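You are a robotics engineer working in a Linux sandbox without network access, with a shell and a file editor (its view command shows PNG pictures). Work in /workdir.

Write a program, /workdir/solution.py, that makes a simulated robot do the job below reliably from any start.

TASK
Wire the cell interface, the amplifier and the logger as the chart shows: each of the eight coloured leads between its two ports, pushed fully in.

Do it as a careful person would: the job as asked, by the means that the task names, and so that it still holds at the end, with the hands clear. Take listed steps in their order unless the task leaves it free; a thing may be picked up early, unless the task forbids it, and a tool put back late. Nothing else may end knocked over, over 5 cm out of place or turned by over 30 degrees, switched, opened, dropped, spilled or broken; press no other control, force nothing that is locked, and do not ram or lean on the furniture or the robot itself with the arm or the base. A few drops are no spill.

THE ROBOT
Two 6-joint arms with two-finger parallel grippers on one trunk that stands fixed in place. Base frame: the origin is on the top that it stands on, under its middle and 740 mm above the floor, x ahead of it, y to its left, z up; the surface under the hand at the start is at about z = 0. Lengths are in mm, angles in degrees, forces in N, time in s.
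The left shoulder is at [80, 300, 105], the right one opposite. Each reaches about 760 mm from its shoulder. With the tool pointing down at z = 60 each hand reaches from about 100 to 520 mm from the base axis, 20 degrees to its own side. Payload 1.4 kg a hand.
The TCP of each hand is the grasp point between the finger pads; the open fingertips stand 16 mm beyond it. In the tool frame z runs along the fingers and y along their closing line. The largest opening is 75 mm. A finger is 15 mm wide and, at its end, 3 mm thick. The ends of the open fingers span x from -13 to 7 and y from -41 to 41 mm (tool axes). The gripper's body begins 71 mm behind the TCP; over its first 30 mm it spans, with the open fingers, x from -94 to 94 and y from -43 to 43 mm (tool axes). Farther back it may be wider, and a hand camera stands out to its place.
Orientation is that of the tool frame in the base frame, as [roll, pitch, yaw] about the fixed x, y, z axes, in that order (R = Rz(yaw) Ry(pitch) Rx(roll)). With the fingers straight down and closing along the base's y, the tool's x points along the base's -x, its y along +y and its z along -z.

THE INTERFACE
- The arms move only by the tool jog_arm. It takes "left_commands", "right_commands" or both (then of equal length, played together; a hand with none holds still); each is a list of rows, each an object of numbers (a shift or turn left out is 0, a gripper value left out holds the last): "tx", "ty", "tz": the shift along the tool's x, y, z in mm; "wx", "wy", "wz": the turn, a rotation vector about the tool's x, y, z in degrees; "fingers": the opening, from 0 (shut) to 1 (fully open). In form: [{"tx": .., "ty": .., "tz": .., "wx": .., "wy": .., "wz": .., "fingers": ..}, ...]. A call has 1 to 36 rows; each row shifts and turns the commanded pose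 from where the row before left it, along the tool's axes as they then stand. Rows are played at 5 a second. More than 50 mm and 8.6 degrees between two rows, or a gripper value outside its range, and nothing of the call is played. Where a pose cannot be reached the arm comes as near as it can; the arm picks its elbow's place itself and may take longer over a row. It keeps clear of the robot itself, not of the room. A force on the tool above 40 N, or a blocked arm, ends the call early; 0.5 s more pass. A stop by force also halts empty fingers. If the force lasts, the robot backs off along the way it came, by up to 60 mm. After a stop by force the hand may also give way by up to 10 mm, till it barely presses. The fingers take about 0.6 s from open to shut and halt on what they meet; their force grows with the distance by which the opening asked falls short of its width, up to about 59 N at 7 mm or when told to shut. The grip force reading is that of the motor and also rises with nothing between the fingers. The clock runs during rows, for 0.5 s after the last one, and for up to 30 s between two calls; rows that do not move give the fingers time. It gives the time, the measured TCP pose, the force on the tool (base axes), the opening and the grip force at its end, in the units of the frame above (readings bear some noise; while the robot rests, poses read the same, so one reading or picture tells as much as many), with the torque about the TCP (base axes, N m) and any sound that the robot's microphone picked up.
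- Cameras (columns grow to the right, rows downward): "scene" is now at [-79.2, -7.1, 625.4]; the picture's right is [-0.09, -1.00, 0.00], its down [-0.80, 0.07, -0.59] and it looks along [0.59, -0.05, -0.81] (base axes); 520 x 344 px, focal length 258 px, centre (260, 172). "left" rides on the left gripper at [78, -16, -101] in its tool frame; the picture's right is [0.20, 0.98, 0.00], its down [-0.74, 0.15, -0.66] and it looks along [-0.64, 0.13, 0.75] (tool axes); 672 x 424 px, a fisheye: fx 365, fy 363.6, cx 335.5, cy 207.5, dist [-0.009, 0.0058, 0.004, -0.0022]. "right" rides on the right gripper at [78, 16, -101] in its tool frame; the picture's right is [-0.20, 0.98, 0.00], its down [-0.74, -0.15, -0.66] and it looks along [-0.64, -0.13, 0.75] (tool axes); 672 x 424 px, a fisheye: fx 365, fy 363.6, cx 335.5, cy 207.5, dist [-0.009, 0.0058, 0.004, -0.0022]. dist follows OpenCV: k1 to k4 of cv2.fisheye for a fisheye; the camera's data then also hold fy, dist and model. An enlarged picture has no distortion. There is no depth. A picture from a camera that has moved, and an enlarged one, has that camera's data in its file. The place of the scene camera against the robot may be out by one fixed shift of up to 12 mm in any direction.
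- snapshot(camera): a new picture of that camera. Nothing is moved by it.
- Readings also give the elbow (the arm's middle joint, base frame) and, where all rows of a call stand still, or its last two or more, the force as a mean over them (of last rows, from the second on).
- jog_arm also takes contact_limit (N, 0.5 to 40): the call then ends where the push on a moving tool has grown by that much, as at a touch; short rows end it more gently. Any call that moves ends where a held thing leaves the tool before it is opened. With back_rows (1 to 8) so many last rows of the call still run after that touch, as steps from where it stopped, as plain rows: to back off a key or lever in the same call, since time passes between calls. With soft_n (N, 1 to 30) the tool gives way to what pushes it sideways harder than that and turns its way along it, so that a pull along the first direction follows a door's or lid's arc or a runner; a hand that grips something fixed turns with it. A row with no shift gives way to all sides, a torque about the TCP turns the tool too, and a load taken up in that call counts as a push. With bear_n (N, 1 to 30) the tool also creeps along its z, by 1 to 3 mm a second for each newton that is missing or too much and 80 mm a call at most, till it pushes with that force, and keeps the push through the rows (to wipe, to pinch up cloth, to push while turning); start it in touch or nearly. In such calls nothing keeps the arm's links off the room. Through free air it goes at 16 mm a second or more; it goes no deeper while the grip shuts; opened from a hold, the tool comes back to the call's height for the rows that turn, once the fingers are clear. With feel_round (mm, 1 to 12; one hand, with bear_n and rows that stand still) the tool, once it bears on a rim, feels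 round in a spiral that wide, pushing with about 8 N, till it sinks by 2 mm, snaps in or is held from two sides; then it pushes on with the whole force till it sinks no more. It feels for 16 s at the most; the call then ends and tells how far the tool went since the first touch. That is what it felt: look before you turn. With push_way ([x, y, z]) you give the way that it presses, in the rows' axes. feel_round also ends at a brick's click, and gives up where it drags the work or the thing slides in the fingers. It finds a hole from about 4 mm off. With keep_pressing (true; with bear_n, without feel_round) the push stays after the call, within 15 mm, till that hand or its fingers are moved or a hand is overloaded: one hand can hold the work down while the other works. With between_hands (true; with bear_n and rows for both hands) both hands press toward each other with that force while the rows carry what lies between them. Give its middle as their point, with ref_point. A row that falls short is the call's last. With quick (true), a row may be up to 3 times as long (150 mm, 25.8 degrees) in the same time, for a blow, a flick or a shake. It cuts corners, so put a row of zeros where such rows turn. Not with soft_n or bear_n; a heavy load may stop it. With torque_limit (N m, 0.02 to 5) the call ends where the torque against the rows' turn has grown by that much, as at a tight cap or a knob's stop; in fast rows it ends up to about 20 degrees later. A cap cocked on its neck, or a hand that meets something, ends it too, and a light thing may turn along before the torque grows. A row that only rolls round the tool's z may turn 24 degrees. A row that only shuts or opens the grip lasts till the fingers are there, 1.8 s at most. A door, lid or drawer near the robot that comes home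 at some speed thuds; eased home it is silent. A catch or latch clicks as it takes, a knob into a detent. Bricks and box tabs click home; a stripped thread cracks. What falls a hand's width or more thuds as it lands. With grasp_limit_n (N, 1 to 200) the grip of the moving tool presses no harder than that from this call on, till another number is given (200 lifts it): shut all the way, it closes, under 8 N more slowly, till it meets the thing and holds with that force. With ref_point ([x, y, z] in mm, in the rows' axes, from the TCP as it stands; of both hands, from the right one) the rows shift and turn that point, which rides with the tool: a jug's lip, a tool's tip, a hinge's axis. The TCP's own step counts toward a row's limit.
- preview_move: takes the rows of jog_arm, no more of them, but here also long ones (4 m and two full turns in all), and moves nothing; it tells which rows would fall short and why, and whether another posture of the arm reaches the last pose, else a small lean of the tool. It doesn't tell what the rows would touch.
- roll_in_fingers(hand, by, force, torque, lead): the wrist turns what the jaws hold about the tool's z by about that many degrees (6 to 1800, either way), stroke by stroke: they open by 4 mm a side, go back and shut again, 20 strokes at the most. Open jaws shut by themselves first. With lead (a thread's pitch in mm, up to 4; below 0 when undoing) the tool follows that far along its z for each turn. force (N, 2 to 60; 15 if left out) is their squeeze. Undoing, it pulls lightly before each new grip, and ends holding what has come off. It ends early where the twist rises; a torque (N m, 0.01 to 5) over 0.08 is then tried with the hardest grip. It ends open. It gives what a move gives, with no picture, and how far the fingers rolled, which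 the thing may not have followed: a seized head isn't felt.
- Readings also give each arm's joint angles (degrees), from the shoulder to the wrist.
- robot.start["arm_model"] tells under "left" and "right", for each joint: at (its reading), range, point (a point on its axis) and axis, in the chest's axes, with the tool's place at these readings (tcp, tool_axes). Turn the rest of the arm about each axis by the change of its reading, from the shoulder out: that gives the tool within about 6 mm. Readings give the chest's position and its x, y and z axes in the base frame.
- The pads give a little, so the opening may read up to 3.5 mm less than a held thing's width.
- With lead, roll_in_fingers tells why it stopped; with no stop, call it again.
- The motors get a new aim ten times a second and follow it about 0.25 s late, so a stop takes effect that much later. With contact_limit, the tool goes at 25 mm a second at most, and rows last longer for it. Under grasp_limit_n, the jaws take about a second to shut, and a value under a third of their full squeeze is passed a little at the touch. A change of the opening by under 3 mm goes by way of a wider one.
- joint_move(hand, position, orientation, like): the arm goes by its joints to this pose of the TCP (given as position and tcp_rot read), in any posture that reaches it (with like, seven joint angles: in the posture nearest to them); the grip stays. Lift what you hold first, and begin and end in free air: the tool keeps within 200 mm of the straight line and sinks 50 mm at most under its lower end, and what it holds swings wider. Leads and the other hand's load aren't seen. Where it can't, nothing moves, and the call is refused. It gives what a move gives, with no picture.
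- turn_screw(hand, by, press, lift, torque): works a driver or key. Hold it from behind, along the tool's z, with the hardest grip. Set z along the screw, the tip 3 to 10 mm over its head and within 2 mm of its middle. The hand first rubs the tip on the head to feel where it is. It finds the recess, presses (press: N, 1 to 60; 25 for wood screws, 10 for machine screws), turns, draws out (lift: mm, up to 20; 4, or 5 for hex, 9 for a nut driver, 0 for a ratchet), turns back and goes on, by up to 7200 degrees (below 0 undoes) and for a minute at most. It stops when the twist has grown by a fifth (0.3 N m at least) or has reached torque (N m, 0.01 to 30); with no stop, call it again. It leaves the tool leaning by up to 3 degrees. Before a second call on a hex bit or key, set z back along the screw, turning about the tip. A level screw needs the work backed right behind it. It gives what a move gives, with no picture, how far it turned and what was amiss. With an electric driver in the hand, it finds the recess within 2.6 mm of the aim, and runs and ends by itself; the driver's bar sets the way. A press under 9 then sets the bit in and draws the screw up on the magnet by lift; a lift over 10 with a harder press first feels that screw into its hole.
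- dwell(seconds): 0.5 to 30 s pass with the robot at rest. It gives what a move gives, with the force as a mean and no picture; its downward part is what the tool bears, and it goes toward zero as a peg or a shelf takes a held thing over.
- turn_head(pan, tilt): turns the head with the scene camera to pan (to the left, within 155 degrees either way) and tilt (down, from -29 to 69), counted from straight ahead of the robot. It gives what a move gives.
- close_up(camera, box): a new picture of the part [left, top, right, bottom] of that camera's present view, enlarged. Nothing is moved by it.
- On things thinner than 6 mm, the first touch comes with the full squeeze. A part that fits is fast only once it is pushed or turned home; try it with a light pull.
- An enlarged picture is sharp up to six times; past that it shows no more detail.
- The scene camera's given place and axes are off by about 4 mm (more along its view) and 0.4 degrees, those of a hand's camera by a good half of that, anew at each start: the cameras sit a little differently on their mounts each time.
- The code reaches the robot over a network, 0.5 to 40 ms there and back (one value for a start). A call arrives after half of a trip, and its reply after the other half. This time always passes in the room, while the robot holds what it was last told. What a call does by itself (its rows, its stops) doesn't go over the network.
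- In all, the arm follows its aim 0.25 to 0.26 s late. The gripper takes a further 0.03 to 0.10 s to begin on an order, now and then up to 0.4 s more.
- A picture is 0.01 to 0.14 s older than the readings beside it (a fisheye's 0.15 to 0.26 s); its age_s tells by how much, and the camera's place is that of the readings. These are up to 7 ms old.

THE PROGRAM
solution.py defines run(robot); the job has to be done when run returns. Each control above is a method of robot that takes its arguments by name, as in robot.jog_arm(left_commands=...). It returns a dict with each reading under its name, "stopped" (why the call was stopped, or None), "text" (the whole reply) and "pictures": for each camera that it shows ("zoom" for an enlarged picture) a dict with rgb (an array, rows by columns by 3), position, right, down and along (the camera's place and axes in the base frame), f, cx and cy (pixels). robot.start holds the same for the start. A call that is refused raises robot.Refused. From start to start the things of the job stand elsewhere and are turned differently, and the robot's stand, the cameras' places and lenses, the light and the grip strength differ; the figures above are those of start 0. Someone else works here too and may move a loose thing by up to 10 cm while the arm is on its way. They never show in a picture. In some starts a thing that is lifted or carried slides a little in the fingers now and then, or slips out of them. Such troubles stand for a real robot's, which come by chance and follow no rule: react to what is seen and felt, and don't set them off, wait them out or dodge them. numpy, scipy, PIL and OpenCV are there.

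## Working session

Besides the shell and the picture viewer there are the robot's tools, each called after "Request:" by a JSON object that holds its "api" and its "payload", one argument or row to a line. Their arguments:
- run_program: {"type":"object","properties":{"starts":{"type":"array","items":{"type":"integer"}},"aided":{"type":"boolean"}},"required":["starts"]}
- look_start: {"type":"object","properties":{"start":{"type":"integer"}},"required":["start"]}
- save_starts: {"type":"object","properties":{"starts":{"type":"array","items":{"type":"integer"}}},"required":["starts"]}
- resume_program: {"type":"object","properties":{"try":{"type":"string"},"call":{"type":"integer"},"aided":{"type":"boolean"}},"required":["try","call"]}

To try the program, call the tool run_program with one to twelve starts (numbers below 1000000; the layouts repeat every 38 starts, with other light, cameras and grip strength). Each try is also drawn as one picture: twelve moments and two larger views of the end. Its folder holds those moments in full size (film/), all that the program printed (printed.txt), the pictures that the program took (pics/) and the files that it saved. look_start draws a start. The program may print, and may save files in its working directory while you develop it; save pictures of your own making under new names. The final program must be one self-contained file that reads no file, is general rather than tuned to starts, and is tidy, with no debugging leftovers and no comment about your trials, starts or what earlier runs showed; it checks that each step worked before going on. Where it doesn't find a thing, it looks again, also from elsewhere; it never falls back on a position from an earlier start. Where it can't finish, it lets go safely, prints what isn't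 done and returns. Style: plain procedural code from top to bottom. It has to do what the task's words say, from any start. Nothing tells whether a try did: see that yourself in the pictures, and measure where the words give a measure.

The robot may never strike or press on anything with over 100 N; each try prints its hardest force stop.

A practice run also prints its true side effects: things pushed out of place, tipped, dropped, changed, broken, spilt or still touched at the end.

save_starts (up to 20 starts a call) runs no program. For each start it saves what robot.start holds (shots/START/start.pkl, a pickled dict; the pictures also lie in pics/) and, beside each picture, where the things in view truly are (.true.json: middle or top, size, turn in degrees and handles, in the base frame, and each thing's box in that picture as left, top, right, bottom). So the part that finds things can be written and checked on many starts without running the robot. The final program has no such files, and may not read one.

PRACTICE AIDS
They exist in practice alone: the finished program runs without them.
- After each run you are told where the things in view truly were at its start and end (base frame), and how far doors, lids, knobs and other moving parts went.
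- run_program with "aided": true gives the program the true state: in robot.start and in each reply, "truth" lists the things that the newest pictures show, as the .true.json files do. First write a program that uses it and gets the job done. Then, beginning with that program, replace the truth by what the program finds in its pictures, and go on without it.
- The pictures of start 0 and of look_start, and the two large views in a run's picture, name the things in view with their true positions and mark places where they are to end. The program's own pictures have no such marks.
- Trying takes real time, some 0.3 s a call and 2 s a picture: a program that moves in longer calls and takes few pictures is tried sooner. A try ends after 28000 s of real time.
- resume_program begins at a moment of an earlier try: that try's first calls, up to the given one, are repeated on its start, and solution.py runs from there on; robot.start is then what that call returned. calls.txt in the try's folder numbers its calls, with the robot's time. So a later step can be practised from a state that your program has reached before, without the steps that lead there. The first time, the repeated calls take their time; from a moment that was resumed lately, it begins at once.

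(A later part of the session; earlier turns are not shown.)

```bash
cd /workdir; cat parts/p4_motion.py parts/p5_handling.py
```

```text
# ---------------------------------------------------------------- moving

def hand_balls(hand, opening, grip):
    """Balls (x, y, z, radius) that fill the hand and the plug that it holds, in the tool's frame."""
    finger = [(5, 14, 2), (-4, 14, 2), (4, 2, 3), (-15, 2, 3), (3, -12, 4), (-12, -12, 4), (-27, -12, 4),
              (-1, -34, 8), (-22, -34, 8), (-44, -34, 8), (-5, -56, 12), (-30, -56, 12), (-56, -56, 12), (-82, -62, 12)]
    balls = [(x, side * (opening / 2 + r), z, r) for x, z, r in finger for side in (1, -1)]
    balls += points_of(np.linspace(-88, 1, 5), np.linspace(-37, 37, 4), [-77, -95], [7]).tolist()
    balls += [(-44, 0, -125, 38), (-44, 0, -165, 42), (15, 0, -118, 10), (45, -8 * SIDE[hand], -112, 10),
              (78, -16 * SIDE[hand], -101, 18)]
    if grip is not None:
        balls += [(*apply(grip, [x, 0, 0]), r) for x, r in ((-15, 6), (-4, 9), (6, 9), (19, 3), (TIP - 2, 2))]
    return np.array(balls)


def obstacles(job):
    """All that an arm must keep off, as blocks: inverse poses, middles and half sizes. The bases come last."""
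    blocks = [(port_pose(job.belief, (box, 0)), box_span(box)) for box in range(3)]
    blocks += [(port_pose(job.belief, port), [[-48, -8, -12], [0, 8, 8]]) for port in job.seated]
    behind = port_pose(job.belief, (AMPLIFIER, 0))[0, 3] + BOX_DEPTH
    spans = [[[behind, -2000, 0], [2000, 2000, 2000]], [[-2000, -2000, 0], [2000, job.wall + 10, 2000]],
             [[-40, -40, 0], [40, 40, 2000]], [[-140, -90, 540], [40, 90, 2000]]]
    spans += [[[5, 300 * side - 50, 0], [118, 300 * side + 50, 145]] for side in SIDE.values()]
    blocks += [(np.eye(4), span) for span in spans]
    spans = np.array([span for _, span in blocks], float)
    return np.array([inverse(T) for T, _ in blocks]), spans.mean(1), (spans[:, 1] - spans[:, 0]) / 2


def room(blocks, hand, q, balls):
    """The least distance of the arm from the blocks, and the least height of its hand."""
    points, T = links(hand, q)
    upper = np.linspace(points[0], points[1], 5)[1:]
    centres = np.r_[upper, np.linspace(points[1], points[2], 6)[1:], points[3:], apply(T, balls[:, :3])]
    radii = np.r_[40, 40, 40, 50, np.full(6, 48), balls[:, 3]]
    local = np.einsum('bij,nj->bni', blocks[0][:, :3, :3], centres) + blocks[0][:, None, :3, 3]
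    beyond = abs(local - blocks[1][:, None]) - blocks[2][:, None]
    distances = np.linalg.norm(np.maximum(beyond, 0), axis=2) + np.minimum(beyond.max(2), 0) - radii
    distances[-2:, :len(upper)] = np.inf
    return distances.min(), (centres[:, 2] - radii).min()


def workable(hand, q, spare=0):
    """Whether the joints are in range, the elbow is bent and the wrist is well off the axis of the base."""
    out = (links(hand, q)[0][3] - links(hand, q)[0][0]) @ turn(z=q[0])[:, 0] + 20
    return q[2] > 24 and out > 45 and np.all((q > JOINT_LOW + spare) & (q < JOINT_HIGH - spare))


def reach_joints(job, hand, T):
    """The joint angles for a true pose; None if the arm cannot work there."""
    q = joints_for(hand, T)
    return q if q[2] > 24 and workable(hand, q - joint_errors(job.belief, hand, q)) else None


def fits(job, blocks, hand, poses, balls, margin=3.0):
    for T in poses:
        q = reach_joints(job, hand, T)
        if q is None or room(blocks, hand, q, balls)[0] < margin:
            return False
    return True


def row_count(A, B, pace):
    step = to_vector(inverse(A) @ B)
    return max(np.linalg.norm(step[:3]) / pace, np.linalg.norm(step[3:]) / 7.5)


def play(job, hand, aims, pace=45, opening=None, rest=1, **options):
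    """Commands the poses one after the other, along straight lines of at most pace mm a row."""
    poses = [job.aim[hand]]
    for aim in aims:
        last = poses[-1]
        count, step = int(row_count(last, aim, pace)) + 1, to_vector(inverse(last) @ aim)
        poses += [last @ from_vector(step * k / count) for k in range(1, count + 1)]
    poses += poses[-1:] * rest
    rows = [dict(zip(('tx', 'ty', 'tz', 'wx', 'wy', 'wz'), to_vector(inverse(A) @ B).tolist()))
            for A, B in zip(poses, poses[1:])]
    if opening is not None:
        rows[0]['fingers'] = opening / FULL_OPENING
    for first in range(0, len(rows), 36):
        job.reply = job.robot.jog_arm(**{hand + '_commands': rows[first:first + 36]}, **options)
        if job.reply['stopped']:
            job.aim[hand] = read_pose(job.reply, hand)
            if not options:
                raise Trouble(f"the {hand} arm was stopped: {job.reply['stopped']}")
            return
    job.aim[hand] = poses[-1]
    trailing = to_vector(inverse(poses[-1]) @ read_pose(job.reply, hand))
    if np.linalg.norm(trailing[:3]) > 16 and not options:
        raise Trouble(f'the {hand} arm fell short')
    if aims and np.linalg.norm(trailing[:3]) < 9:   # later commands make up for what the arm keeps trailing by
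        job.aim[hand] = poses[-1] @ from_vector(0.45 * trailing)


def move(job, hand, goals, pace=10, **options):
    """A short move along straight lines through true poses."""
    play(job, hand, [reading_for(job.belief, hand, T) for T in goals], pace, **options)
    return where(job, hand)


def set_fingers(job, hand, opening):
    play(job, hand, [], opening=opening, rest=3)
    return job.reply[hand + '_gripper_width']


def sweep(hand, stops, pace):
    """Joint angles from stop to stop, one set a row."""
    path = []
    for a, b in zip(stops, stops[1:]):
        probes = [forward(hand, q) for q in np.linspace(a, b, 6)]
        count = int(5.2 * max(row_count(A, B, pace) for A, B in zip(probes, probes[1:]))) + 1
        path += list(np.linspace(a, b, count + 1)[1:])
    return path


def detours(job, hand, start, goal):
    """Lists of stops between two postures, the plainest first."""
    yield []
    for lift in (30, 70, 120):
        raised = [reach_joints(job, hand, shifted(forward(hand, q), [-0.5 * lift, 0, lift])) for q in (start, goal)]
        raised = [q for q in raised if q is not None]
        yield from [[q] for q in raised] + [raised]
    chance = np.random.default_rng(0)
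    for spread in np.linspace(0.1, 1, 200):
        yield [start + (goal - start) * share + spread * (chance.uniform(0, 0.5) * (PARKED - start)
                                                          + chance.normal(0, 20, 6)) for share in (0.2, 0.8)]


def route(job, hand, start, goal, balls, pace, allowed=None):
    """Joint angles, one set a row, that lead clear of all things; None if there is no such way."""
    blocks = obstacles(job)
    least = np.min([(12, 25)] + [np.array(room(blocks, hand, q, balls)) - 1.5 for q in (start, goal)], axis=0)
    for stops in detours(job, hand, start, goal):
        if all(workable(hand, q, 4) for q in stops):
            path = sweep(hand, [start, *stops, goal], pace)
            if all(np.all(room(blocks, hand, q, balls) >= least) and (allowed is None or allowed(forward(hand, q)))
                   for q in path):
                return path
    return None


def travel(job, hand, goals, opening=None, anchor=None):
    """Takes the tool through true poses, clear of all things; a held plug stays within its lead of the anchor."""
    grip = job.grip[hand]
    balls = hand_balls(hand, max(job.reply[hand + '_gripper_width'], opening or 0), grip)
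    stops = [joints_for(hand, T) for T in (where(job, hand), *goals)]

    def slack(T):
        return np.inf if anchor is None else CABLE - np.linalg.norm(apply(T @ grip, [TAIL, 0, 0]) - anchor)

    tightest, path = min(0, slack(where(job, hand)) - 3), []
    for start, goal in zip(stops, stops[1:]):
        part = route(job, hand, start, goal, balls, 42 if grip is None else 24, lambda T: slack(T) >= tightest)
        if part is None:
            raise Trouble(f'the {hand} arm finds no free way')
        path += part
    play(job, hand, [reading_for(job.belief, hand, forward(hand, q)) for q in path], 48, opening)


def park(job, hand):
    travel(job, hand, [forward(hand, PARKED)])


# ---------------------------------------------------------------- handling a plug

FULL_DEPTH = TIP - COLLAR


def grasp_pose(plug, twist, lean, gap=3.2):
    """The tool on a plug, turned against it by twist, with the fingertips gap above the plug's underside."""
    heading = heading_of(plug) + twist
    T = tool_pose(plug[:3, 3], heading, lean)
    corner = turn(z=heading) @ [0.2 * (lean - LEAN) - 1, 0, gap - HALF]
    return shifted(T, corner - T[:3, :3] @ [7, 0, 16])


def grip_after(plug, twist, T):
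    """The pose of a plug in the tool's frame, once the fingers at T have shut on it and squared it."""
    pitch = -np.degrees(np.arcsin(plug[2, 0]))
    heading = heading_of(plug) + (twist + 90) % 180 - 90
    return inverse(T) @ pose(turn(z=heading) @ turn(y=pitch), plug[:3, 3])


def opening_for(twist):
    return 25 + 0.3 * abs((twist + 90) % 180 - 90)


def hover(T):
    return shifted(T, [0, 0, 34])


def at_depth(port, depth, rise=0.0):
    """The pose of a plug whose tip is so deep in the port with this pose."""
    return port @ pose(place=[depth - TIP, 0, rise])


def staged(port):
    return at_depth(port, -22, 16)


USUAL_GRIP = inverse(grasp_pose(np.eye(4), 0, LEAN))


def holds_plug(job, hand):
    return 11.3 < job.reply[hand + '_gripper_width'] < 14.6


def look_down(job, hand, point, heading, distance, opening):
    """Takes a picture of a point with the hand's camera, steeply from above and behind."""
    ahead = np.array([78, 0, -101]) + distance * np.array([-0.36, 0, 0.93])
    blocks, balls = obstacles(job), hand_balls(hand, opening, None)
    for farther, swing, lean in points_of([0, 25], [0, 15, -15], [18, 30, 42, 5]):
        T = tool_pose(point + [0, 0, farther], heading + swing, lean) @ pose(place=-ahead)
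        if fits(job, blocks, hand, [T], balls, 8):
            travel(job, hand, [T], opening)
            return hand_view(job, hand, apply(inverse(where(job, hand)), point), 90)
    raise Trouble('the hand cannot get there to look')


def grasp(job, hand, plug, twist, lean, gap):
    """Comes down on a plug at this pose and shuts the fingers on it."""
    opening, T = opening_for(twist), grasp_pose(plug, twist, lean, gap)
    if not fits(job, obstacles(job), hand, [T], hand_balls(hand, opening, None), 1.0):
        raise Trouble('there is no room for the hand')
    move(job, hand, [hover(T), shifted(T, [0, 0, 16])], 16)
    for _ in range(2):
        off = move(job, hand, [T], 5, contact_limit=18)[:3, 3] - T[:3, 3]
        if np.linalg.norm(off) < 2.2:
            break
    if off[2] > 4.5:
        raise Trouble('something is under the fingers')
    T = where(job, hand)
    width = set_fingers(job, hand, 0)
    if not holds_plug(job, hand):
        raise Trouble(f'the fingers shut on {width} mm')
    job.grip[hand] = grip_after(plug, twist, T)


def pick(job, hand, plug, twist, lean, gap):
    picture = look_down(job, hand, plug.pose[:3, 3], heading_of(plug.pose) + twist, 170, opening_for(twist))
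    grasp(job, hand, sight_lying_plug(job, picture, plug), twist, lean, gap)
    move(job, hand, [shifted(where(job, hand), [0, 0, 45])], 14, rest=0)
    if not holds_plug(job, hand):
        raise Trouble('the plug slipped out')


def lay_down(job, hand, spot, anchor):
    """Lays the held plug on the table at the pose spot."""
    T = shifted(spot, [0, 0, 2.5]) @ inverse(job.grip[hand])
    travel(job, hand, [hover(T)], anchor=anchor)
    move(job, hand, [T], 5, contact_limit=18)
    set_fingers(job, hand, 28)
    job.grip[hand] = None


def sight_both(job, hand, port, last, reach):
    """Looks at the held plug and its port, last seen at last: the port's pose, and the pin's tip in its frame."""
    if not holds_plug(job, hand):
        raise Trouble('the plug slipped out')
    picture = hand_view(job, hand, USUAL_GRIP[:3, 3], 120)
    job.grip[hand] = sight_held_plug(job, picture, job.grip[hand])
    plug = picture['tool'] @ job.grip[hand]
    expected = pose(port_pose(job.belief, port)[:3, :3], last[:3, 3])
    seen = sight_port(job, picture, port, expected, reach, [plug])[0]
    return seen, apply(inverse(seen) @ plug, [TIP, 0, 0])


def align(job, hand, port):
    """Brings the pin to just before the hole; returns the port's pose as seen from there."""
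    seen, tip = sight_both(job, hand, port, port_pose(job.belief, port), 9)
    if not fits(job, obstacles(job), hand, [at_depth(seen, FULL_DEPTH) @ inverse(job.grip[hand])],
                hand_balls(hand, 14, None), -2.0):
        raise Trouble('the plug sits badly in the fingers')
    for attempt in range(5):
        move(job, hand, [at_depth(seen, -4) @ inverse(job.grip[hand])], 6)
        seen, tip = sight_both(job, hand, port, seen, 5)
        if np.hypot(*tip[1:]) < 1.5 + 0.3 * attempt:
            return seen
    raise Trouble('the pin does not come to rest before the hole')


def push(job, hand, seen, force):
    """Feels for the hole and pushes the held plug in; tells whether it snapped home."""
    way = (inverse(where(job, hand)) @ seen)[:3, 0]
    play(job, hand, [], rest=2, bear_n=force, feel_round=4, push_way=way.tolist())
    return 'snap' in str(job.reply.get('heard'))


def push_home(job, hand, port, seen):
    """Pushes, and harder if the pin sticks in the hole; tells whether the pin is in the hole."""
    for force in (20, 25, 30):
        if push(job, hand, seen, force):
            return True
        seen, tip = sight_both(job, hand, port, seen, 6)
        if tip[0] < 4:
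            move(job, hand, [shifted(where(job, hand), -(tip[0] + 12) * seen[:3, 0])], 4)
            return False
    return True


def back_away(job, hand, port):
    set_fingers(job, hand, 24)
    job.grip[hand] = None
    move(job, hand, [shifted(where(job, hand), port_pose(job.belief, port)[:3, :3] @ [-14, 0, 36])], 12, rest=0)


def inspect(job, hand, port):
    """Looks at a port from above: the pose of the plug in it, and how deep it sits; None and 0 if it is empty."""
    expected = port_pose(job.belief, port)
    picture = look_down(job, hand, seat_pose(job, port)[:3, 3], heading_of(expected), 200, 30)
    seen, information = sight_port(job, picture, port, expected, 9, [seat_pose(job, port)])
    job.lessons.append((picture, port, seen, information))
    poses = [at_depth(seen, FULL_DEPTH) @ pose(turn(x=roll)) for roll in steps(42, 7)]
    shifts = points_of(np.arange(-11, 2, 0.5), steps(0.5, 0.5), [0]) @ seen[:3, :3].T
    score, T = fit_plug(job, picture, None, poses, shifts, (2, 0.3, 0.15, 4, 1.5, 1.5))
    return (T, apply(inverse(seen) @ T, [TIP, 0, 0])[0]) if score > 0.3 else (None, 0)


def plug_in(job, hand, colour, port, stops, anchor):
    """Carries the held plug by way of the stops (poses of it) to its port and pushes it in."""
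    stops = [*stops, staged(port_pose(job.belief, port))]
    travel(job, hand, [stop @ inverse(job.grip[hand]) for stop in stops], anchor=anchor)
    if not any(push_home(job, hand, port, align(job, hand, port)) for _ in range(3)):
        raise Trouble('the plug does not go in')
    job.seated[port] = colour
    at = BOXES_AT + 3 * port[0]   # the push may have shifted the box
    job.doubt[at:at + 3, at:at + 3] += np.diag([1.5, 1.0, 0.4]) ** 2
    back_away(job, hand, port)
    inspect(job, hand, port)
```

```bash
cd /workdir; cat parts/p6_plan.py dev/debug.py dev/build.sh dev/mkresume.py dev/sub.py dev/sheet.py; cat dev/e8.py
```

```text
# ---------------------------------------------------------------- choosing the next step

PLUGGING_GRASPS = [(twist, LEAN) for twist in (0, 12, -12, 24, -24)]
ANY_GRASPS = [(twist + back, lean) for twist in (0, 14, -14, 28, -28) for lean in (LEAN, 22, 4) for back in (0, 180)]


def usable_grasps(job, blocks, hand, plug, grasps):
    for twist, lean in grasps:
        T = grasp_pose(plug, twist, lean)
        if fits(job, blocks, hand, [T, hover(T)], hand_balls(hand, opening_for(twist), None), 4.0):
            yield twist, lean


def hands_for(job, blocks, port):
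    T = port_pose(job.belief, port)
    poses = [plug @ inverse(USUAL_GRIP) for plug in (staged(T), at_depth(T, FULL_DEPTH + 12))]
    return [hand for hand in SIDE if all(reach_joints(job, hand, T) is not None for T in poses)
            and fits(job, blocks, hand, poses[:1], hand_balls(hand, 24, None))]


def clutter(leads, colour, plug):
    """The share of a plug's surroundings that other leads cover."""
    points = apply(plug, points_of(steps(16, 2), steps(16, 2), [0]))
    return sum(on_table(mask, points).mean() for other, mask in leads.items() if other != colour)


def from_panels(job, point):
    """How far a point lies in front of the rack."""
    local = [apply(inverse(port_pose(job.belief, (box, 0))), point) - box_span(box).mean(0) for box in range(3)]
    return min(np.linalg.norm(np.maximum(abs(at) - np.diff(box_span(box), axis=0)[0] / 2, 0)[:2])
               for box, at in enumerate(local))


def unfinished(job):
    return [colour for colour, ports in CHART.items() if any(port not in job.seated for port in ports)]


def anchor_of(job, colour):
    """Where the lead leaves its plug that is already in; None if neither is."""
    return next((apply(seat_pose(job, port), [TAIL, 0, 0]) for port in CHART[colour] if port in job.seated), None)


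def dragged(plug, stops):
    """Where a plug comes to lie when the other end of its lead is carried through the stops."""
    tail, heading = apply(plug, [TAIL, 0, 0])[:2], heading_of(plug)
    ends = [apply(stop, [TAIL, 0, 0])[:2] for stop in stops]
    for end in np.concatenate([np.linspace(a, b, 15) for a, b in zip(ends, ends[1:])]):
        away = tail - end
        if np.linalg.norm(away) > CABLE + 5:
            tail, heading = end + away / np.linalg.norm(away) * (CABLE + 5), np.degrees(np.arctan2(away[1], away[0]))
    return level_pose([*tail, HALF], heading) @ pose(place=[-TAIL, 0, 0])


def awkwardness(job, blocks, leads, colour, plug, hands):
    """What it will cost to take a plug at this pose to a port that these hands reach."""
    cost = 500 * clutter(leads, colour, plug) + 1.5 * max(0, 120 - from_panels(job, plug[:3, 3]))
    twists = [abs(grasp[0]) for hand in hands for grasp in usable_grasps(job, blocks, hand, plug, PLUGGING_GRASPS)]
    if twists:
        return cost + 2 * min(twists)
    movable = any(next(usable_grasps(job, blocks, hand, plug, ANY_GRASPS), None) for hand in SIDE)
    return cost + (130 if movable else 500)


def free_spot(job, blocks, leads, colour, hand, grip, near, takers):
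    """A free place where this hand can lay a plug down and one of the takers can take it up for plugging."""
    anchor, spots = anchor_of(job, colour), []
    for x, y, heading in points_of(np.arange(170, 330, 25), np.arange(-400, 401, 25), steps(90, 30)):
        spot = level_pose([x, y, HALF], heading)
        if anchor is None or np.linalg.norm(apply(spot, [TAIL, 0, 0]) - anchor) < CABLE - 35:
            turned = abs((heading - heading_of(near) + 180) % 360 - 180)
            spots.append((0.2 * np.linalg.norm(spot[:3, 3] - near[:3, 3]) + 0.3 * turned, spot))
    spots = [(cost + 900 * clutter(leads, colour, spot) + 2 * max(0, 130 - from_panels(job, spot[:3, 3])), spot)
             for cost, spot in spots]
    for _, spot in sorted(spots, key=lambda pair: pair[0]):
        T = spot @ inverse(grip)
        if fits(job, blocks, hand, [T, hover(T)], hand_balls(hand, 28, None), 10) and any(
                all(next(usable_grasps(job, blocks, taker, spot @ pose(turn(z=off)), PLUGGING_GRASPS[:1]), None)
                    for off in (-25, 25)) for taker in takers):
            return spot
    return None


def plugging_steps(job, blocks, leads, plug, other, hands):
    """The ways to take a plug straight to one of its ports. other: the lead's other loose plug, if seen."""
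    ports = [port for port in CHART[plug.colour] if port not in job.seated]
    for port in ports:
        goal = staged(port_pose(job.belief, port))
        for hand in hands[port]:
            ways = [(0, [])]
            if len(ports) == 2 and other is None:
                ways = [(300 - 0.3 * np.linalg.norm(goal[:3, 3] - plug.pose[:3, 3]), [])]
            elif len(ports) == 2:
                rest = hands[ports[1 - ports.index(port)]]
                lanes = [level_pose([x, goal[1, 3], 60], heading_of(plug.pose) / 3) for x in (260, 200)]
                ways = []
                for stops in [[]] + [[lane] for lane in lanes if fits(
                        job, blocks, hand, [lane @ inverse(USUAL_GRIP)], hand_balls(hand, 14, USUAL_GRIP), 15)]:
                    after = dragged(other.pose, [plug.pose, *stops, goal])
                    ways.append((awkwardness(job, blocks, leads, plug.colour, after, rest) + 25 * len(stops)
                                 + 0.1 * np.linalg.norm(after[:3, 3] - other.pose[:3, 3])
                                 + 0.15 * max(0, CABLE - np.linalg.norm(after[:3, 3] - goal[:3, 3])), stops))
            cost, stops = min(ways, key=lambda way: way[0])
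            for twist, lean in usable_grasps(job, blocks, hand, plug.pose, PLUGGING_GRASPS):
                yield SimpleNamespace(cost=cost + 2 * abs(twist), plug=plug, hand=hand, twist=twist, lean=lean,
                                      port=port, stops=stops)


def moving_steps(job, blocks, plug):
    """The ways to take a plug up only to lay it somewhere better."""
    for hand in SIDE:
        for twist, lean in usable_grasps(job, blocks, hand, plug.pose, ANY_GRASPS):
            cost = 260 + 2 * abs((twist + 90) % 180 - 90) + 0.3 * (LEAN - lean)
            yield SimpleNamespace(cost=cost, plug=plug, hand=hand, twist=twist, lean=lean, port=None)


def choose_step(job, table):
    """A begun lead comes first, then those nearest to the rack, where the finished ones will lie."""
    blocks, leads, options = obstacles(job), table.leads, []
    hands = {port: hands_for(job, blocks, port) for ports in CHART.values() for port in ports if port not in job.seated}
    turns = {}
    for colour in unfinished(job):
        ahead = np.average(TABLE[..., 0], weights=leads[colour] + 1e-9)
        turns[colour] = (1000 - 1.5 * ahead if anchor_of(job, colour) is None else 0) + 120 * job.failures[colour]
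    for colour in sorted(turns, key=turns.get):
        if options and turns[colour] > min(option.cost for option in options):
            break
        own = find_plugs(job, table, colour)
        for plug in own:
            other = next((second for second in own if second is not plug), None)
            for option in [*plugging_steps(job, blocks, leads, plug, other, hands), *moving_steps(job, blocks, plug)]:
                option.cost += (turns[colour] + 500 * clutter(leads, colour, plug.pose)
                                + job.chance.uniform(0, 1 + 60 * job.failures[colour]))
                options.append(option)
    for option in sorted(options, key=lambda option: option.cost):
        plug = option.plug
        option.takers = {hand for port in CHART[plug.colour] for hand in hands.get(port, ())}
        if option.port is None:
            grip = grip_after(plug.pose, option.twist, grasp_pose(plug.pose, option.twist, option.lean))
            option.spot = free_spot(job, blocks, leads, plug.colour, option.hand, grip, plug.pose, option.takers)
        if option.port is not None or option.spot is not None:
            return option
    return None


# ---------------------------------------------------------------- the job

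def get_ready(job):
    """Lifts both arms out of the head's view, and finds the cameras' mounts, the wall and the boxes."""
    for hand in SIDE:
        raised = tool_pose(job.aim[hand][:3, 3] + [-20, 0, 65], 0, 20)
        path = sweep(hand, [joints_for(hand, job.aim[hand]), joints_for(hand, raised), PARKED], 42)
        play(job, hand, [forward(hand, q) for q in path], 48, FULL_OPENING)
        measure_mount(job, hand)
    for pan, tilt in ((0, 60), (0, 48), (15, 55), (-15, 55)):
        job.robot.turn_head(pan=pan, tilt=tilt)
        view = table_view(job)
        boxes = find_boxes(view)
        if boxes:
            break
    else:
        raise Trouble('the three boxes were not found')
    for box, T in boxes.items():
        job.belief[BOXES_AT + 3 * box:][:3] = *T[:2, 3], heading_of(T)
    for box, T in boxes.items():
        seen, information, _ = fit_edges(view, T, disc_outline(range(PORTS[box])), (4, 3, 2, 2), (15, 15, 15, 1, 1, 5))
        learn(job, view, (box, 0), seen, information)
    job.wall = find_wall(view)


def calibrate(job, hand, sights):
    """Looks at ports from several postures, the first from afar, to learn how the arm is off its readings."""
    first = True
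    for port, heading, lean, distance in sights:
        ahead = np.array([78, 0, -101]) + distance * np.array([-0.39, 0, 0.92])
        T = tool_pose(port_pose(job.belief, port)[:3, 3], heading, lean) @ pose(place=-ahead)
        if not fits(job, obstacles(job), hand, [T], hand_balls(hand, 0, None), 25):
            continue
        try:
            travel(job, hand, [T], 0)
            picture = hand_view(job, hand, ahead, 200 if first else 160)
            learn(job, picture, port, *sight_port(job, picture, port, port_pose(job.belief, port), 39 if first else 10))
            first = False
        except Trouble as trouble:
            print(f'calibrating the {hand} arm: {trouble}')
    park(job, hand)
    if first:
        raise Trouble(f'the {hand} hand does not see the panels')


def withdraw(job, hand):
    """Opens the fingers, lifts the hand clear and parks it."""
    if job.reply[hand + '_gripper_width'] < 20:
        set_fingers(job, hand, 24)
    job.grip[hand] = None
    T = where(job, hand)
    if T[2, 3] < 70:
        move(job, hand, [shifted(T, [0, 0, min(36, 75 - T[2, 3])])], 14, rest=0)
    park(job, hand)
    while job.lessons:
        learn(job, *job.lessons.pop())


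def do_step(job, step, leads):
    colour, hand = step.plug.colour, step.hand
    anchor = anchor_of(job, colour)
    try:
        pick(job, hand, step.plug, step.twist, step.lean, job.chance.uniform(2, 5.5) if job.failures[colour] else 3.2)
        if step.port is None:
            lay_down(job, hand, step.spot, anchor)
            job.failures[colour] += 0.3
        else:
            plug_in(job, hand, colour, step.port, step.stops, anchor)
            job.failures[colour] = 0
    except Trouble as trouble:
        print(f'{colour} lead: {trouble}')
        job.failures[colour] += 1
        if job.grip[hand] is not None and holds_plug(job, hand):
            held = where(job, hand) @ job.grip[hand]
            spot = free_spot(job, obstacles(job), leads, colour, hand, job.grip[hand], held, step.takers)
            with suppress(Trouble):
                if spot is not None:
                    lay_down(job, hand, spot, anchor)
    withdraw(job, hand)


def run(robot):
    start = robot.start
    job = SimpleNamespace(robot=robot, reply=start, aim={hand: read_pose(start, hand) for hand in SIDE},
                          belief=np.zeros(len(FIRST_DOUBT)), doubt=np.diag(np.square(FIRST_DOUBT)), lessons=[],
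                          wall=None, seated={}, grip=dict.fromkeys(SIDE), failures=Counter(),
                          chance=np.random.default_rng(1))
    job.given_mount = {hand: inverse(job.aim[hand]) @ given_pose(start['pictures'][hand]) for hand in SIDE}
    job.mount = dict(job.given_mount)
    try:
        get_ready(job)
        calibrate(job, 'left', [((INTERFACE, 3), -10, 42, 290), ((INTERFACE, 2), 0, 35, 270), ((INTERFACE, 0), 35, 42, 190),
                                ((AMPLIFIER, 1), -40, 30, 190), ((AMPLIFIER, 3), 0, 45, 190)])
        calibrate(job, 'right', [((AMPLIFIER, 4), 15, 42, 290), ((LOGGER, 0), 0, 35, 250), ((LOGGER, 0), -30, 42, 190),
                                 ((AMPLIFIER, 6), 40, 30, 190), ((AMPLIFIER, 3), 0, 45, 190)])
        for _ in range(45):
            table = survey(job)
            step = choose_step(job, table)
            if step is None or sum(job.failures.values()) > 7:
                break
            do_step(job, step, table.leads)
    except Trouble as trouble:
        print('stopped:', trouble)
    undone = unfinished(job)
    print('not done: ' + ', '.join(undone) if undone else 'all eight leads are plugged in')


# ======== development only ========
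import pickle, time, traceback, os, sys
np.set_printoptions(precision=1, suppress=True, linewidth=220)
_LOG = open('log.txt', 'w'); _N = [0]; _JOB = [None]; _CALLS = [0]; _STEP=[0]; _LAST=[None]
def _log(*a):
    job = _JOB[0]
    print('[%d t%.0f]' % (_CALLS[0], job.reply['t'] if job else 0), *a, file=_LOG, flush=True)
def _save(tag, im):
    _N[0] += 1
    cv2.imwrite('d%04d_s%02d_%s.jpg' % (_N[0], _STEP[0], tag), np.ascontiguousarray(im[..., ::-1]), [1, 88])
def _dots(im, picture, P, col):
    for u in pixels(picture, P).clip(-999, 9999): cv2.circle(im, (int(round(u[0] * 4)), int(round(u[1] * 4))), 4, col, -1, shift=2)
def _wrap(name):
    def deco(f):
        g = globals()[name]
        globals()[name] = lambda *a, **k: f(g, *a, **k)
    return deco
_print = print
def print(*a, **k):
    _print(*a, **k)
    if 'file' not in k: _log('>>>', *a)
@_wrap('fit_edges')
def _(g, picture, start, outline, reaches, give):
    r = g(picture, start, outline, reaches, give); _LAST[0] = r[2]; _OUT[0] = apply(r[0], outline[0])
    return r
_OUT = [None]; _PICS = []
def _mark(P, v): _PICS[-1].setdefault('fits', []).append((P, v))
def _plug(picture, T): return apply(T, plug_outline(eye_of(picture, T), 0.6)[0])
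@_wrap('fit_plug')
def _(g, job, picture, *a):
    r = g(job, picture, *a)
    if r[0] > picture.get('score', 0): picture['score'] = r[0]; picture['plug'] = r[1]
    return r
def _flush():
    while _PICS:
        p = _PICS.pop(0); im = (p['rgb'] * min(3, 110 / np.median(p['rgb']))).clip(0, 255).astype(np.uint8)
        if 'plug' in p: p.setdefault('fits', []).append((_plug(p, p['plug']), p['score']))
        for P, share in p.get('fits', []): _dots(im, p, P[::2], (0, 255, 0))
        cv2.putText(im, '%d %s %s' % (p['call'], p['by'], ' '.join('%.2f' % s for _, s in p.get('fits', []))), (5, 660), 0, 1.1, (255, 255, 0), 2)
        _save(p['by'], im)
        pickle.dump({k: v for k, v in p.items() if k not in ('rgb', 'fits')}, open('d%04d.pkl' % _N[0], 'wb'))
@_wrap('hand_view')
def _(g, job, hand, point, half):
    _flush(); p = g(job, hand, point, half); by = sys._getframe(2).f_code.co_name
    p['by'] = sys._getframe(3).f_code.co_name if by == 'look_down' else by; p['call'] = _CALLS[0]; _PICS.append(p)
    return p
def _keep(name, args):
    _PICS[-1].setdefault('args', []).append((name, args, {k: v for k, v in vars(_JOB[0]).items() if k in ('belief', 'mount', 'wall')} | {'seated': dict(_JOB[0].seated), 'reply': {k: v for k, v in _JOB[0].reply.items() if 'width' in k}}))
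@_wrap('sight_port')
def _(g, job, picture, port, expected, reach, plugs=()):
    _keep('sight_port', (port, expected, reach, plugs))
    r = g(job, picture, port, expected, reach, plugs); _mark(_OUT[0], _LAST[0]); picture['pshare'] = _LAST[0]
    if reach > 6: _log('  port', port, 'off', to_vector(inverse(port_pose(job.belief, port)) @ r[0]), 'share %.2f' % _LAST[0])
    return r
@_wrap('sight_lying_plug')
def _(g, job, picture, plug):
    _keep('sight_lying_plug', (plug,))
    try: return g(job, picture, plug)
    finally: _log('  lying off', to_vector(inverse(plug.pose) @ picture['plug']), 'score %.2f' % picture['score'])
@_wrap('sight_held_plug')
def _(g, job, picture, grip):
    _keep('sight_held_plug', (grip,))
    T = g(job, picture, grip); _HELD[0] = _LAST[0]; _mark(_OUT[0], _LAST[0])
    return T
_HELD = [0]
@_wrap('sight_both')
def _(g, job, hand, port, last, reach):
    grip = job.grip[hand]; r = g(job, hand, port, last, reach)
    _log('  tip', r[1], 'rot', to_vector(inverse(r[0]) @ where(job, hand) @ job.grip[hand])[3:], 'slip', to_vector(inverse(grip) @ job.grip[hand])[[0, 1, 2, 4]], 'sh %.2f %.2f' % (_HELD[0], _LAST[0]))
    return r
@_wrap('push')
def _(g, job, hand, seen, force):
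    t = job.reply['t']; r = g(job, hand, seen, force); y = job.reply
    _log('  PUSH', force, 'snap' if r else 'NOSNAP', '%.0fs' % (y['t'] - t), 'went', np.array(y.get('the %s tool went since the first touch' % hand, [0, 0, 0])) @ seen[:3, :3], 'F', np.array(y.get(hand + '_mean force', [0, 0, 0])) @ seen[:3, :3], str(y['stopped']).split('): ')[-1].split('; the comm')[0][:90])
    return r
@_wrap('inspect')
def _(g, job, hand, port):
    r = g(job, hand, port); _log('  seated', port, 'depth %.2f' % r[1], 'score %.2f' % _PICS[-1].get('score', 0), r[0] is not None and to_vector(inverse(job.lessons[-1][2]) @ r[0])[1:])
    return r
@_wrap('grasp')
def _(g, job, hand, plug, twist, lean, gap):
    try: g(job, hand, plug, twist, lean, gap)
    finally: _log('  shut', job.reply[hand + '_gripper_width'], 'off', to_vector(inverse(grasp_pose(plug, twist, lean, gap)) @ where(job, hand))[:3], 'z %.1f' % plug[2, 3])
@_wrap('learn')
def _(g, job, picture, *a):
    _JOB[0] = job; g(job, picture, *a)
@_wrap('measure_mount')
def _(g, job, hand):
    _JOB[0] = job; g(job, hand); _log('mount', hand, job.mount[hand][:3, 3] - job.given_mount[hand][:3, 3])
@_wrap('calibrate')
def _(g, job, hand, *a):
    g(job, hand, *a); _log('belief', hand, job.belief[ARM_AT[hand]:][:18], 'scene', job.belief[36:42], 'boxes', job.belief[42:], 'wall', job.wall)
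@_wrap('table_view')
def _(g, job):
    _flush(); _STEP[0] += 1; call = _CALLS[0]; v = g(job)
    im = sample(v['rgb'], pixels(v, TABLE))[::-1, ::-1]
    _save('top', (im * min(3, 110 / np.median(im))).clip(0, 255).astype(np.uint8))
    cv2.imwrite('view%02d.jpg' % _STEP[0], v['rgb'][..., ::-1], [1, 97])
    pickle.dump(dict(view={k: x for k, x in v.items() if k != 'rgb'}, job={k: x for k, x in vars(job).items() if k not in ('robot', 'reply', 'lessons')}, call=call, step=_STEP[0]), open('view%02d.pkl' % _STEP[0], 'wb'))
    return v
_FOUND = []
@_wrap('find_plugs')
def _(g, *a):
    r = g(*a); _FOUND.extend(r); return r
@_wrap('choose_step')
def _(g, job, table):
    _FOUND.clear(); t = time.process_time(); s = g(job, table)
    _log('== step', _STEP[0], 'seated', len(job.seated), 'plugs', ' '.join('%s(%.0f,%.0f,%.0f|%.2f)' % (p.colour[:3], *p.pose[:2, 3], heading_of(p.pose), p.score) for p in _FOUND))
    if s: _log('   -> s%d' % _STEP[0], s.plug.colour, s.plug.pose[:2, 3].round(), round(heading_of(s.plug.pose)), s.hand, 'grasp', s.twist, s.lean, 'cost %.0f' % s.cost, ('port %s via %s' % (s.port, [x[:2, 3].round().tolist() for x in s.stops])) if s.port else 'MOVE to %s %.0f' % (s.spot[:2, 3], heading_of(s.spot)), 'cpu %.1f' % (time.process_time() - t))
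    return s
class _Robot:
    def __init__(self, robot): self.r = robot
    def __getattr__(self, name):
        f = getattr(self.r, name)
        if name in ('start', 'Refused'): return f
        def call(**k):
            _CALLS[0] += 1; r = f(**k)
            if r.get('heard') and not ('snap' == str(r['heard']) and 'feel_round' in k): _log('HEARD', r['heard'])
            if name == 'jog_arm' and ('short' in r['text'] or 'reach' in r['text']): _log('TEXT', [l for l in r['text'].split('\n') if 'short' in l or 'reach' in l])
            if name == 'jog_arm' and r['stopped'] and 'feel_round' not in k: _log('STOP', r['stopped'][:110])
            return r
        return call
@_wrap('run')
def _(g, robot):
    t = time.time()
    try: g(_Robot(robot))
    except Exception: _log(traceback.format_exc()); raise
    finally:
        _flush(); _log('end; real %.0f s, cpu %.0f s' % (time.time() - t, time.process_time()), 'boxes', _JOB[0].belief[42:])
#!/bin/bash
cd /workdir
if [ "$1" = final ]; then cat parts/p*.py > solution.py; else cat parts/p*.py dev/debug.py $1 > solution.py; fi
python -c "import ast;ast.parse(open('solution.py').read())" && wc -l solution.py
# usage: mkresume.py run_dir call expfile : builds solution.py with the job state of that moment embedded
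import sys,glob,pickle,base64,subprocess
d,call,exp=sys.argv[1],int(sys.argv[2]),sys.argv[3]
job=None
for f in sorted(glob.glob(d+'/view*.pkl')):
    v=pickle.load(open(f,'rb'))
    if v['call']<=call: job=v['job']
info={}
for f in sorted(glob.glob(d+'/d*.pkl')):
    p=pickle.load(open(f,'rb'))
    if p['call']<=call:
        for name,args,st in p.get('args',[]): info[name]=args
import json
start={h:json.load(open(d+'/pics/000_%s.json'%h)) for h in ('left','right')}
blob=base64.b64encode(pickle.dumps((job,info,start))).decode()
open('/workdir/tmp/extra.py','w').write('''
import base64
def restore(robot, exact=False):
    state, info, first = pickle.loads(base64.b64decode(%r))
    r = _Robot(robot); _CALLS[0] = %d
    job = SimpleNamespace(**state); job.robot, job.reply, job.lessons = r, robot.dwell(seconds=0.5) if 'left_position' not in robot.start else robot.start, []
    if not exact: job.aim = {hand: read_pose(job.reply, hand) for hand in SIDE}
    _JOB[0] = job
    class R(_Robot):
        start = dict(pictures={h: dict(p, rgb=np.zeros((424, 672, 3), np.uint8)) for h, p in first.items()})
    job.robot = R(robot)
    return job, info
'''%(blob,call)+open(exp).read())
subprocess.run(['/workdir/dev/build.sh','/workdir/tmp/extra.py'])
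def sub(f,a,b):
    f='/workdir/parts/'+{'1':'p1_geometry','2':'p2_edges','3':'p3_belief','4':'p4_motion','5':'p5_handling','6':'p6_plan'}[str(f)]+'.py' if len(str(f))==1 else f
    s=open(f).read(); assert s.count(a)==1,(f,s.count(a),a); open(f,'w').write(s.replace(a,b))

def between(f,a,b,new):
    import glob
    f=glob.glob('/workdir/parts/p%s_*.py'%f)[0]; s=open(f).read(); i=s.index(a); j=s.index(b,i) if b else len(s); open(f,'w').write(s[:i]+new+s[j:])
# usage: sheet.py run_dir n size idx...   (contact sheet of debug pictures by their call numbers)
import sys,glob,pickle,cv2,numpy as np
sys.path.insert(0,'/workdir/dev')
from util import *
d=sys.argv[1]; n=int(sys.argv[2]); size=int(sys.argv[3]); calls=[int(a) for a in sys.argv[4:]]
by={}
for f in sorted(glob.glob(d+'/d*.pkl')):
    p=pickle.load(open(f,'rb')); by[p['call']]=glob.glob(f[:-4]+'_*.jpg')[0]
save('/workdir/tmp/a.jpg',grid([cv2.imread(by[c])[...,::-1] for c in calls],n,size))
def run(robot):
    job, info = restore(robot)
    hand = 'left'
    job.grip[hand] = info['sight_held_plug'][0]
    port = info['sight_port'][0]; seen = info['sight_port'][1]
    _, seen, _, tip = sight_both(job, hand, port, seen, 2)
    way = (inverse(where(job, hand)) @ seen)[:3, 0]
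    r = job.reply = job.robot.jog_arm(left_commands=[{}] * 2, bear_n=20, feel_round=4, push_way=way.tolist())
    print(r['text']); print([k for k in r])
    sight_both(job, hand, port, seen, 2)
    job.aim[hand] = read_pose(job.reply, hand)
    r = job.reply = job.robot.dwell(seconds=1); print(r['text'])
    sight_both(job, hand, port, seen, 2)
    job.seated[port] = 'red'
    back_away(job, hand, port)
    seated_depth(job, hand, port)
    _flush()
```

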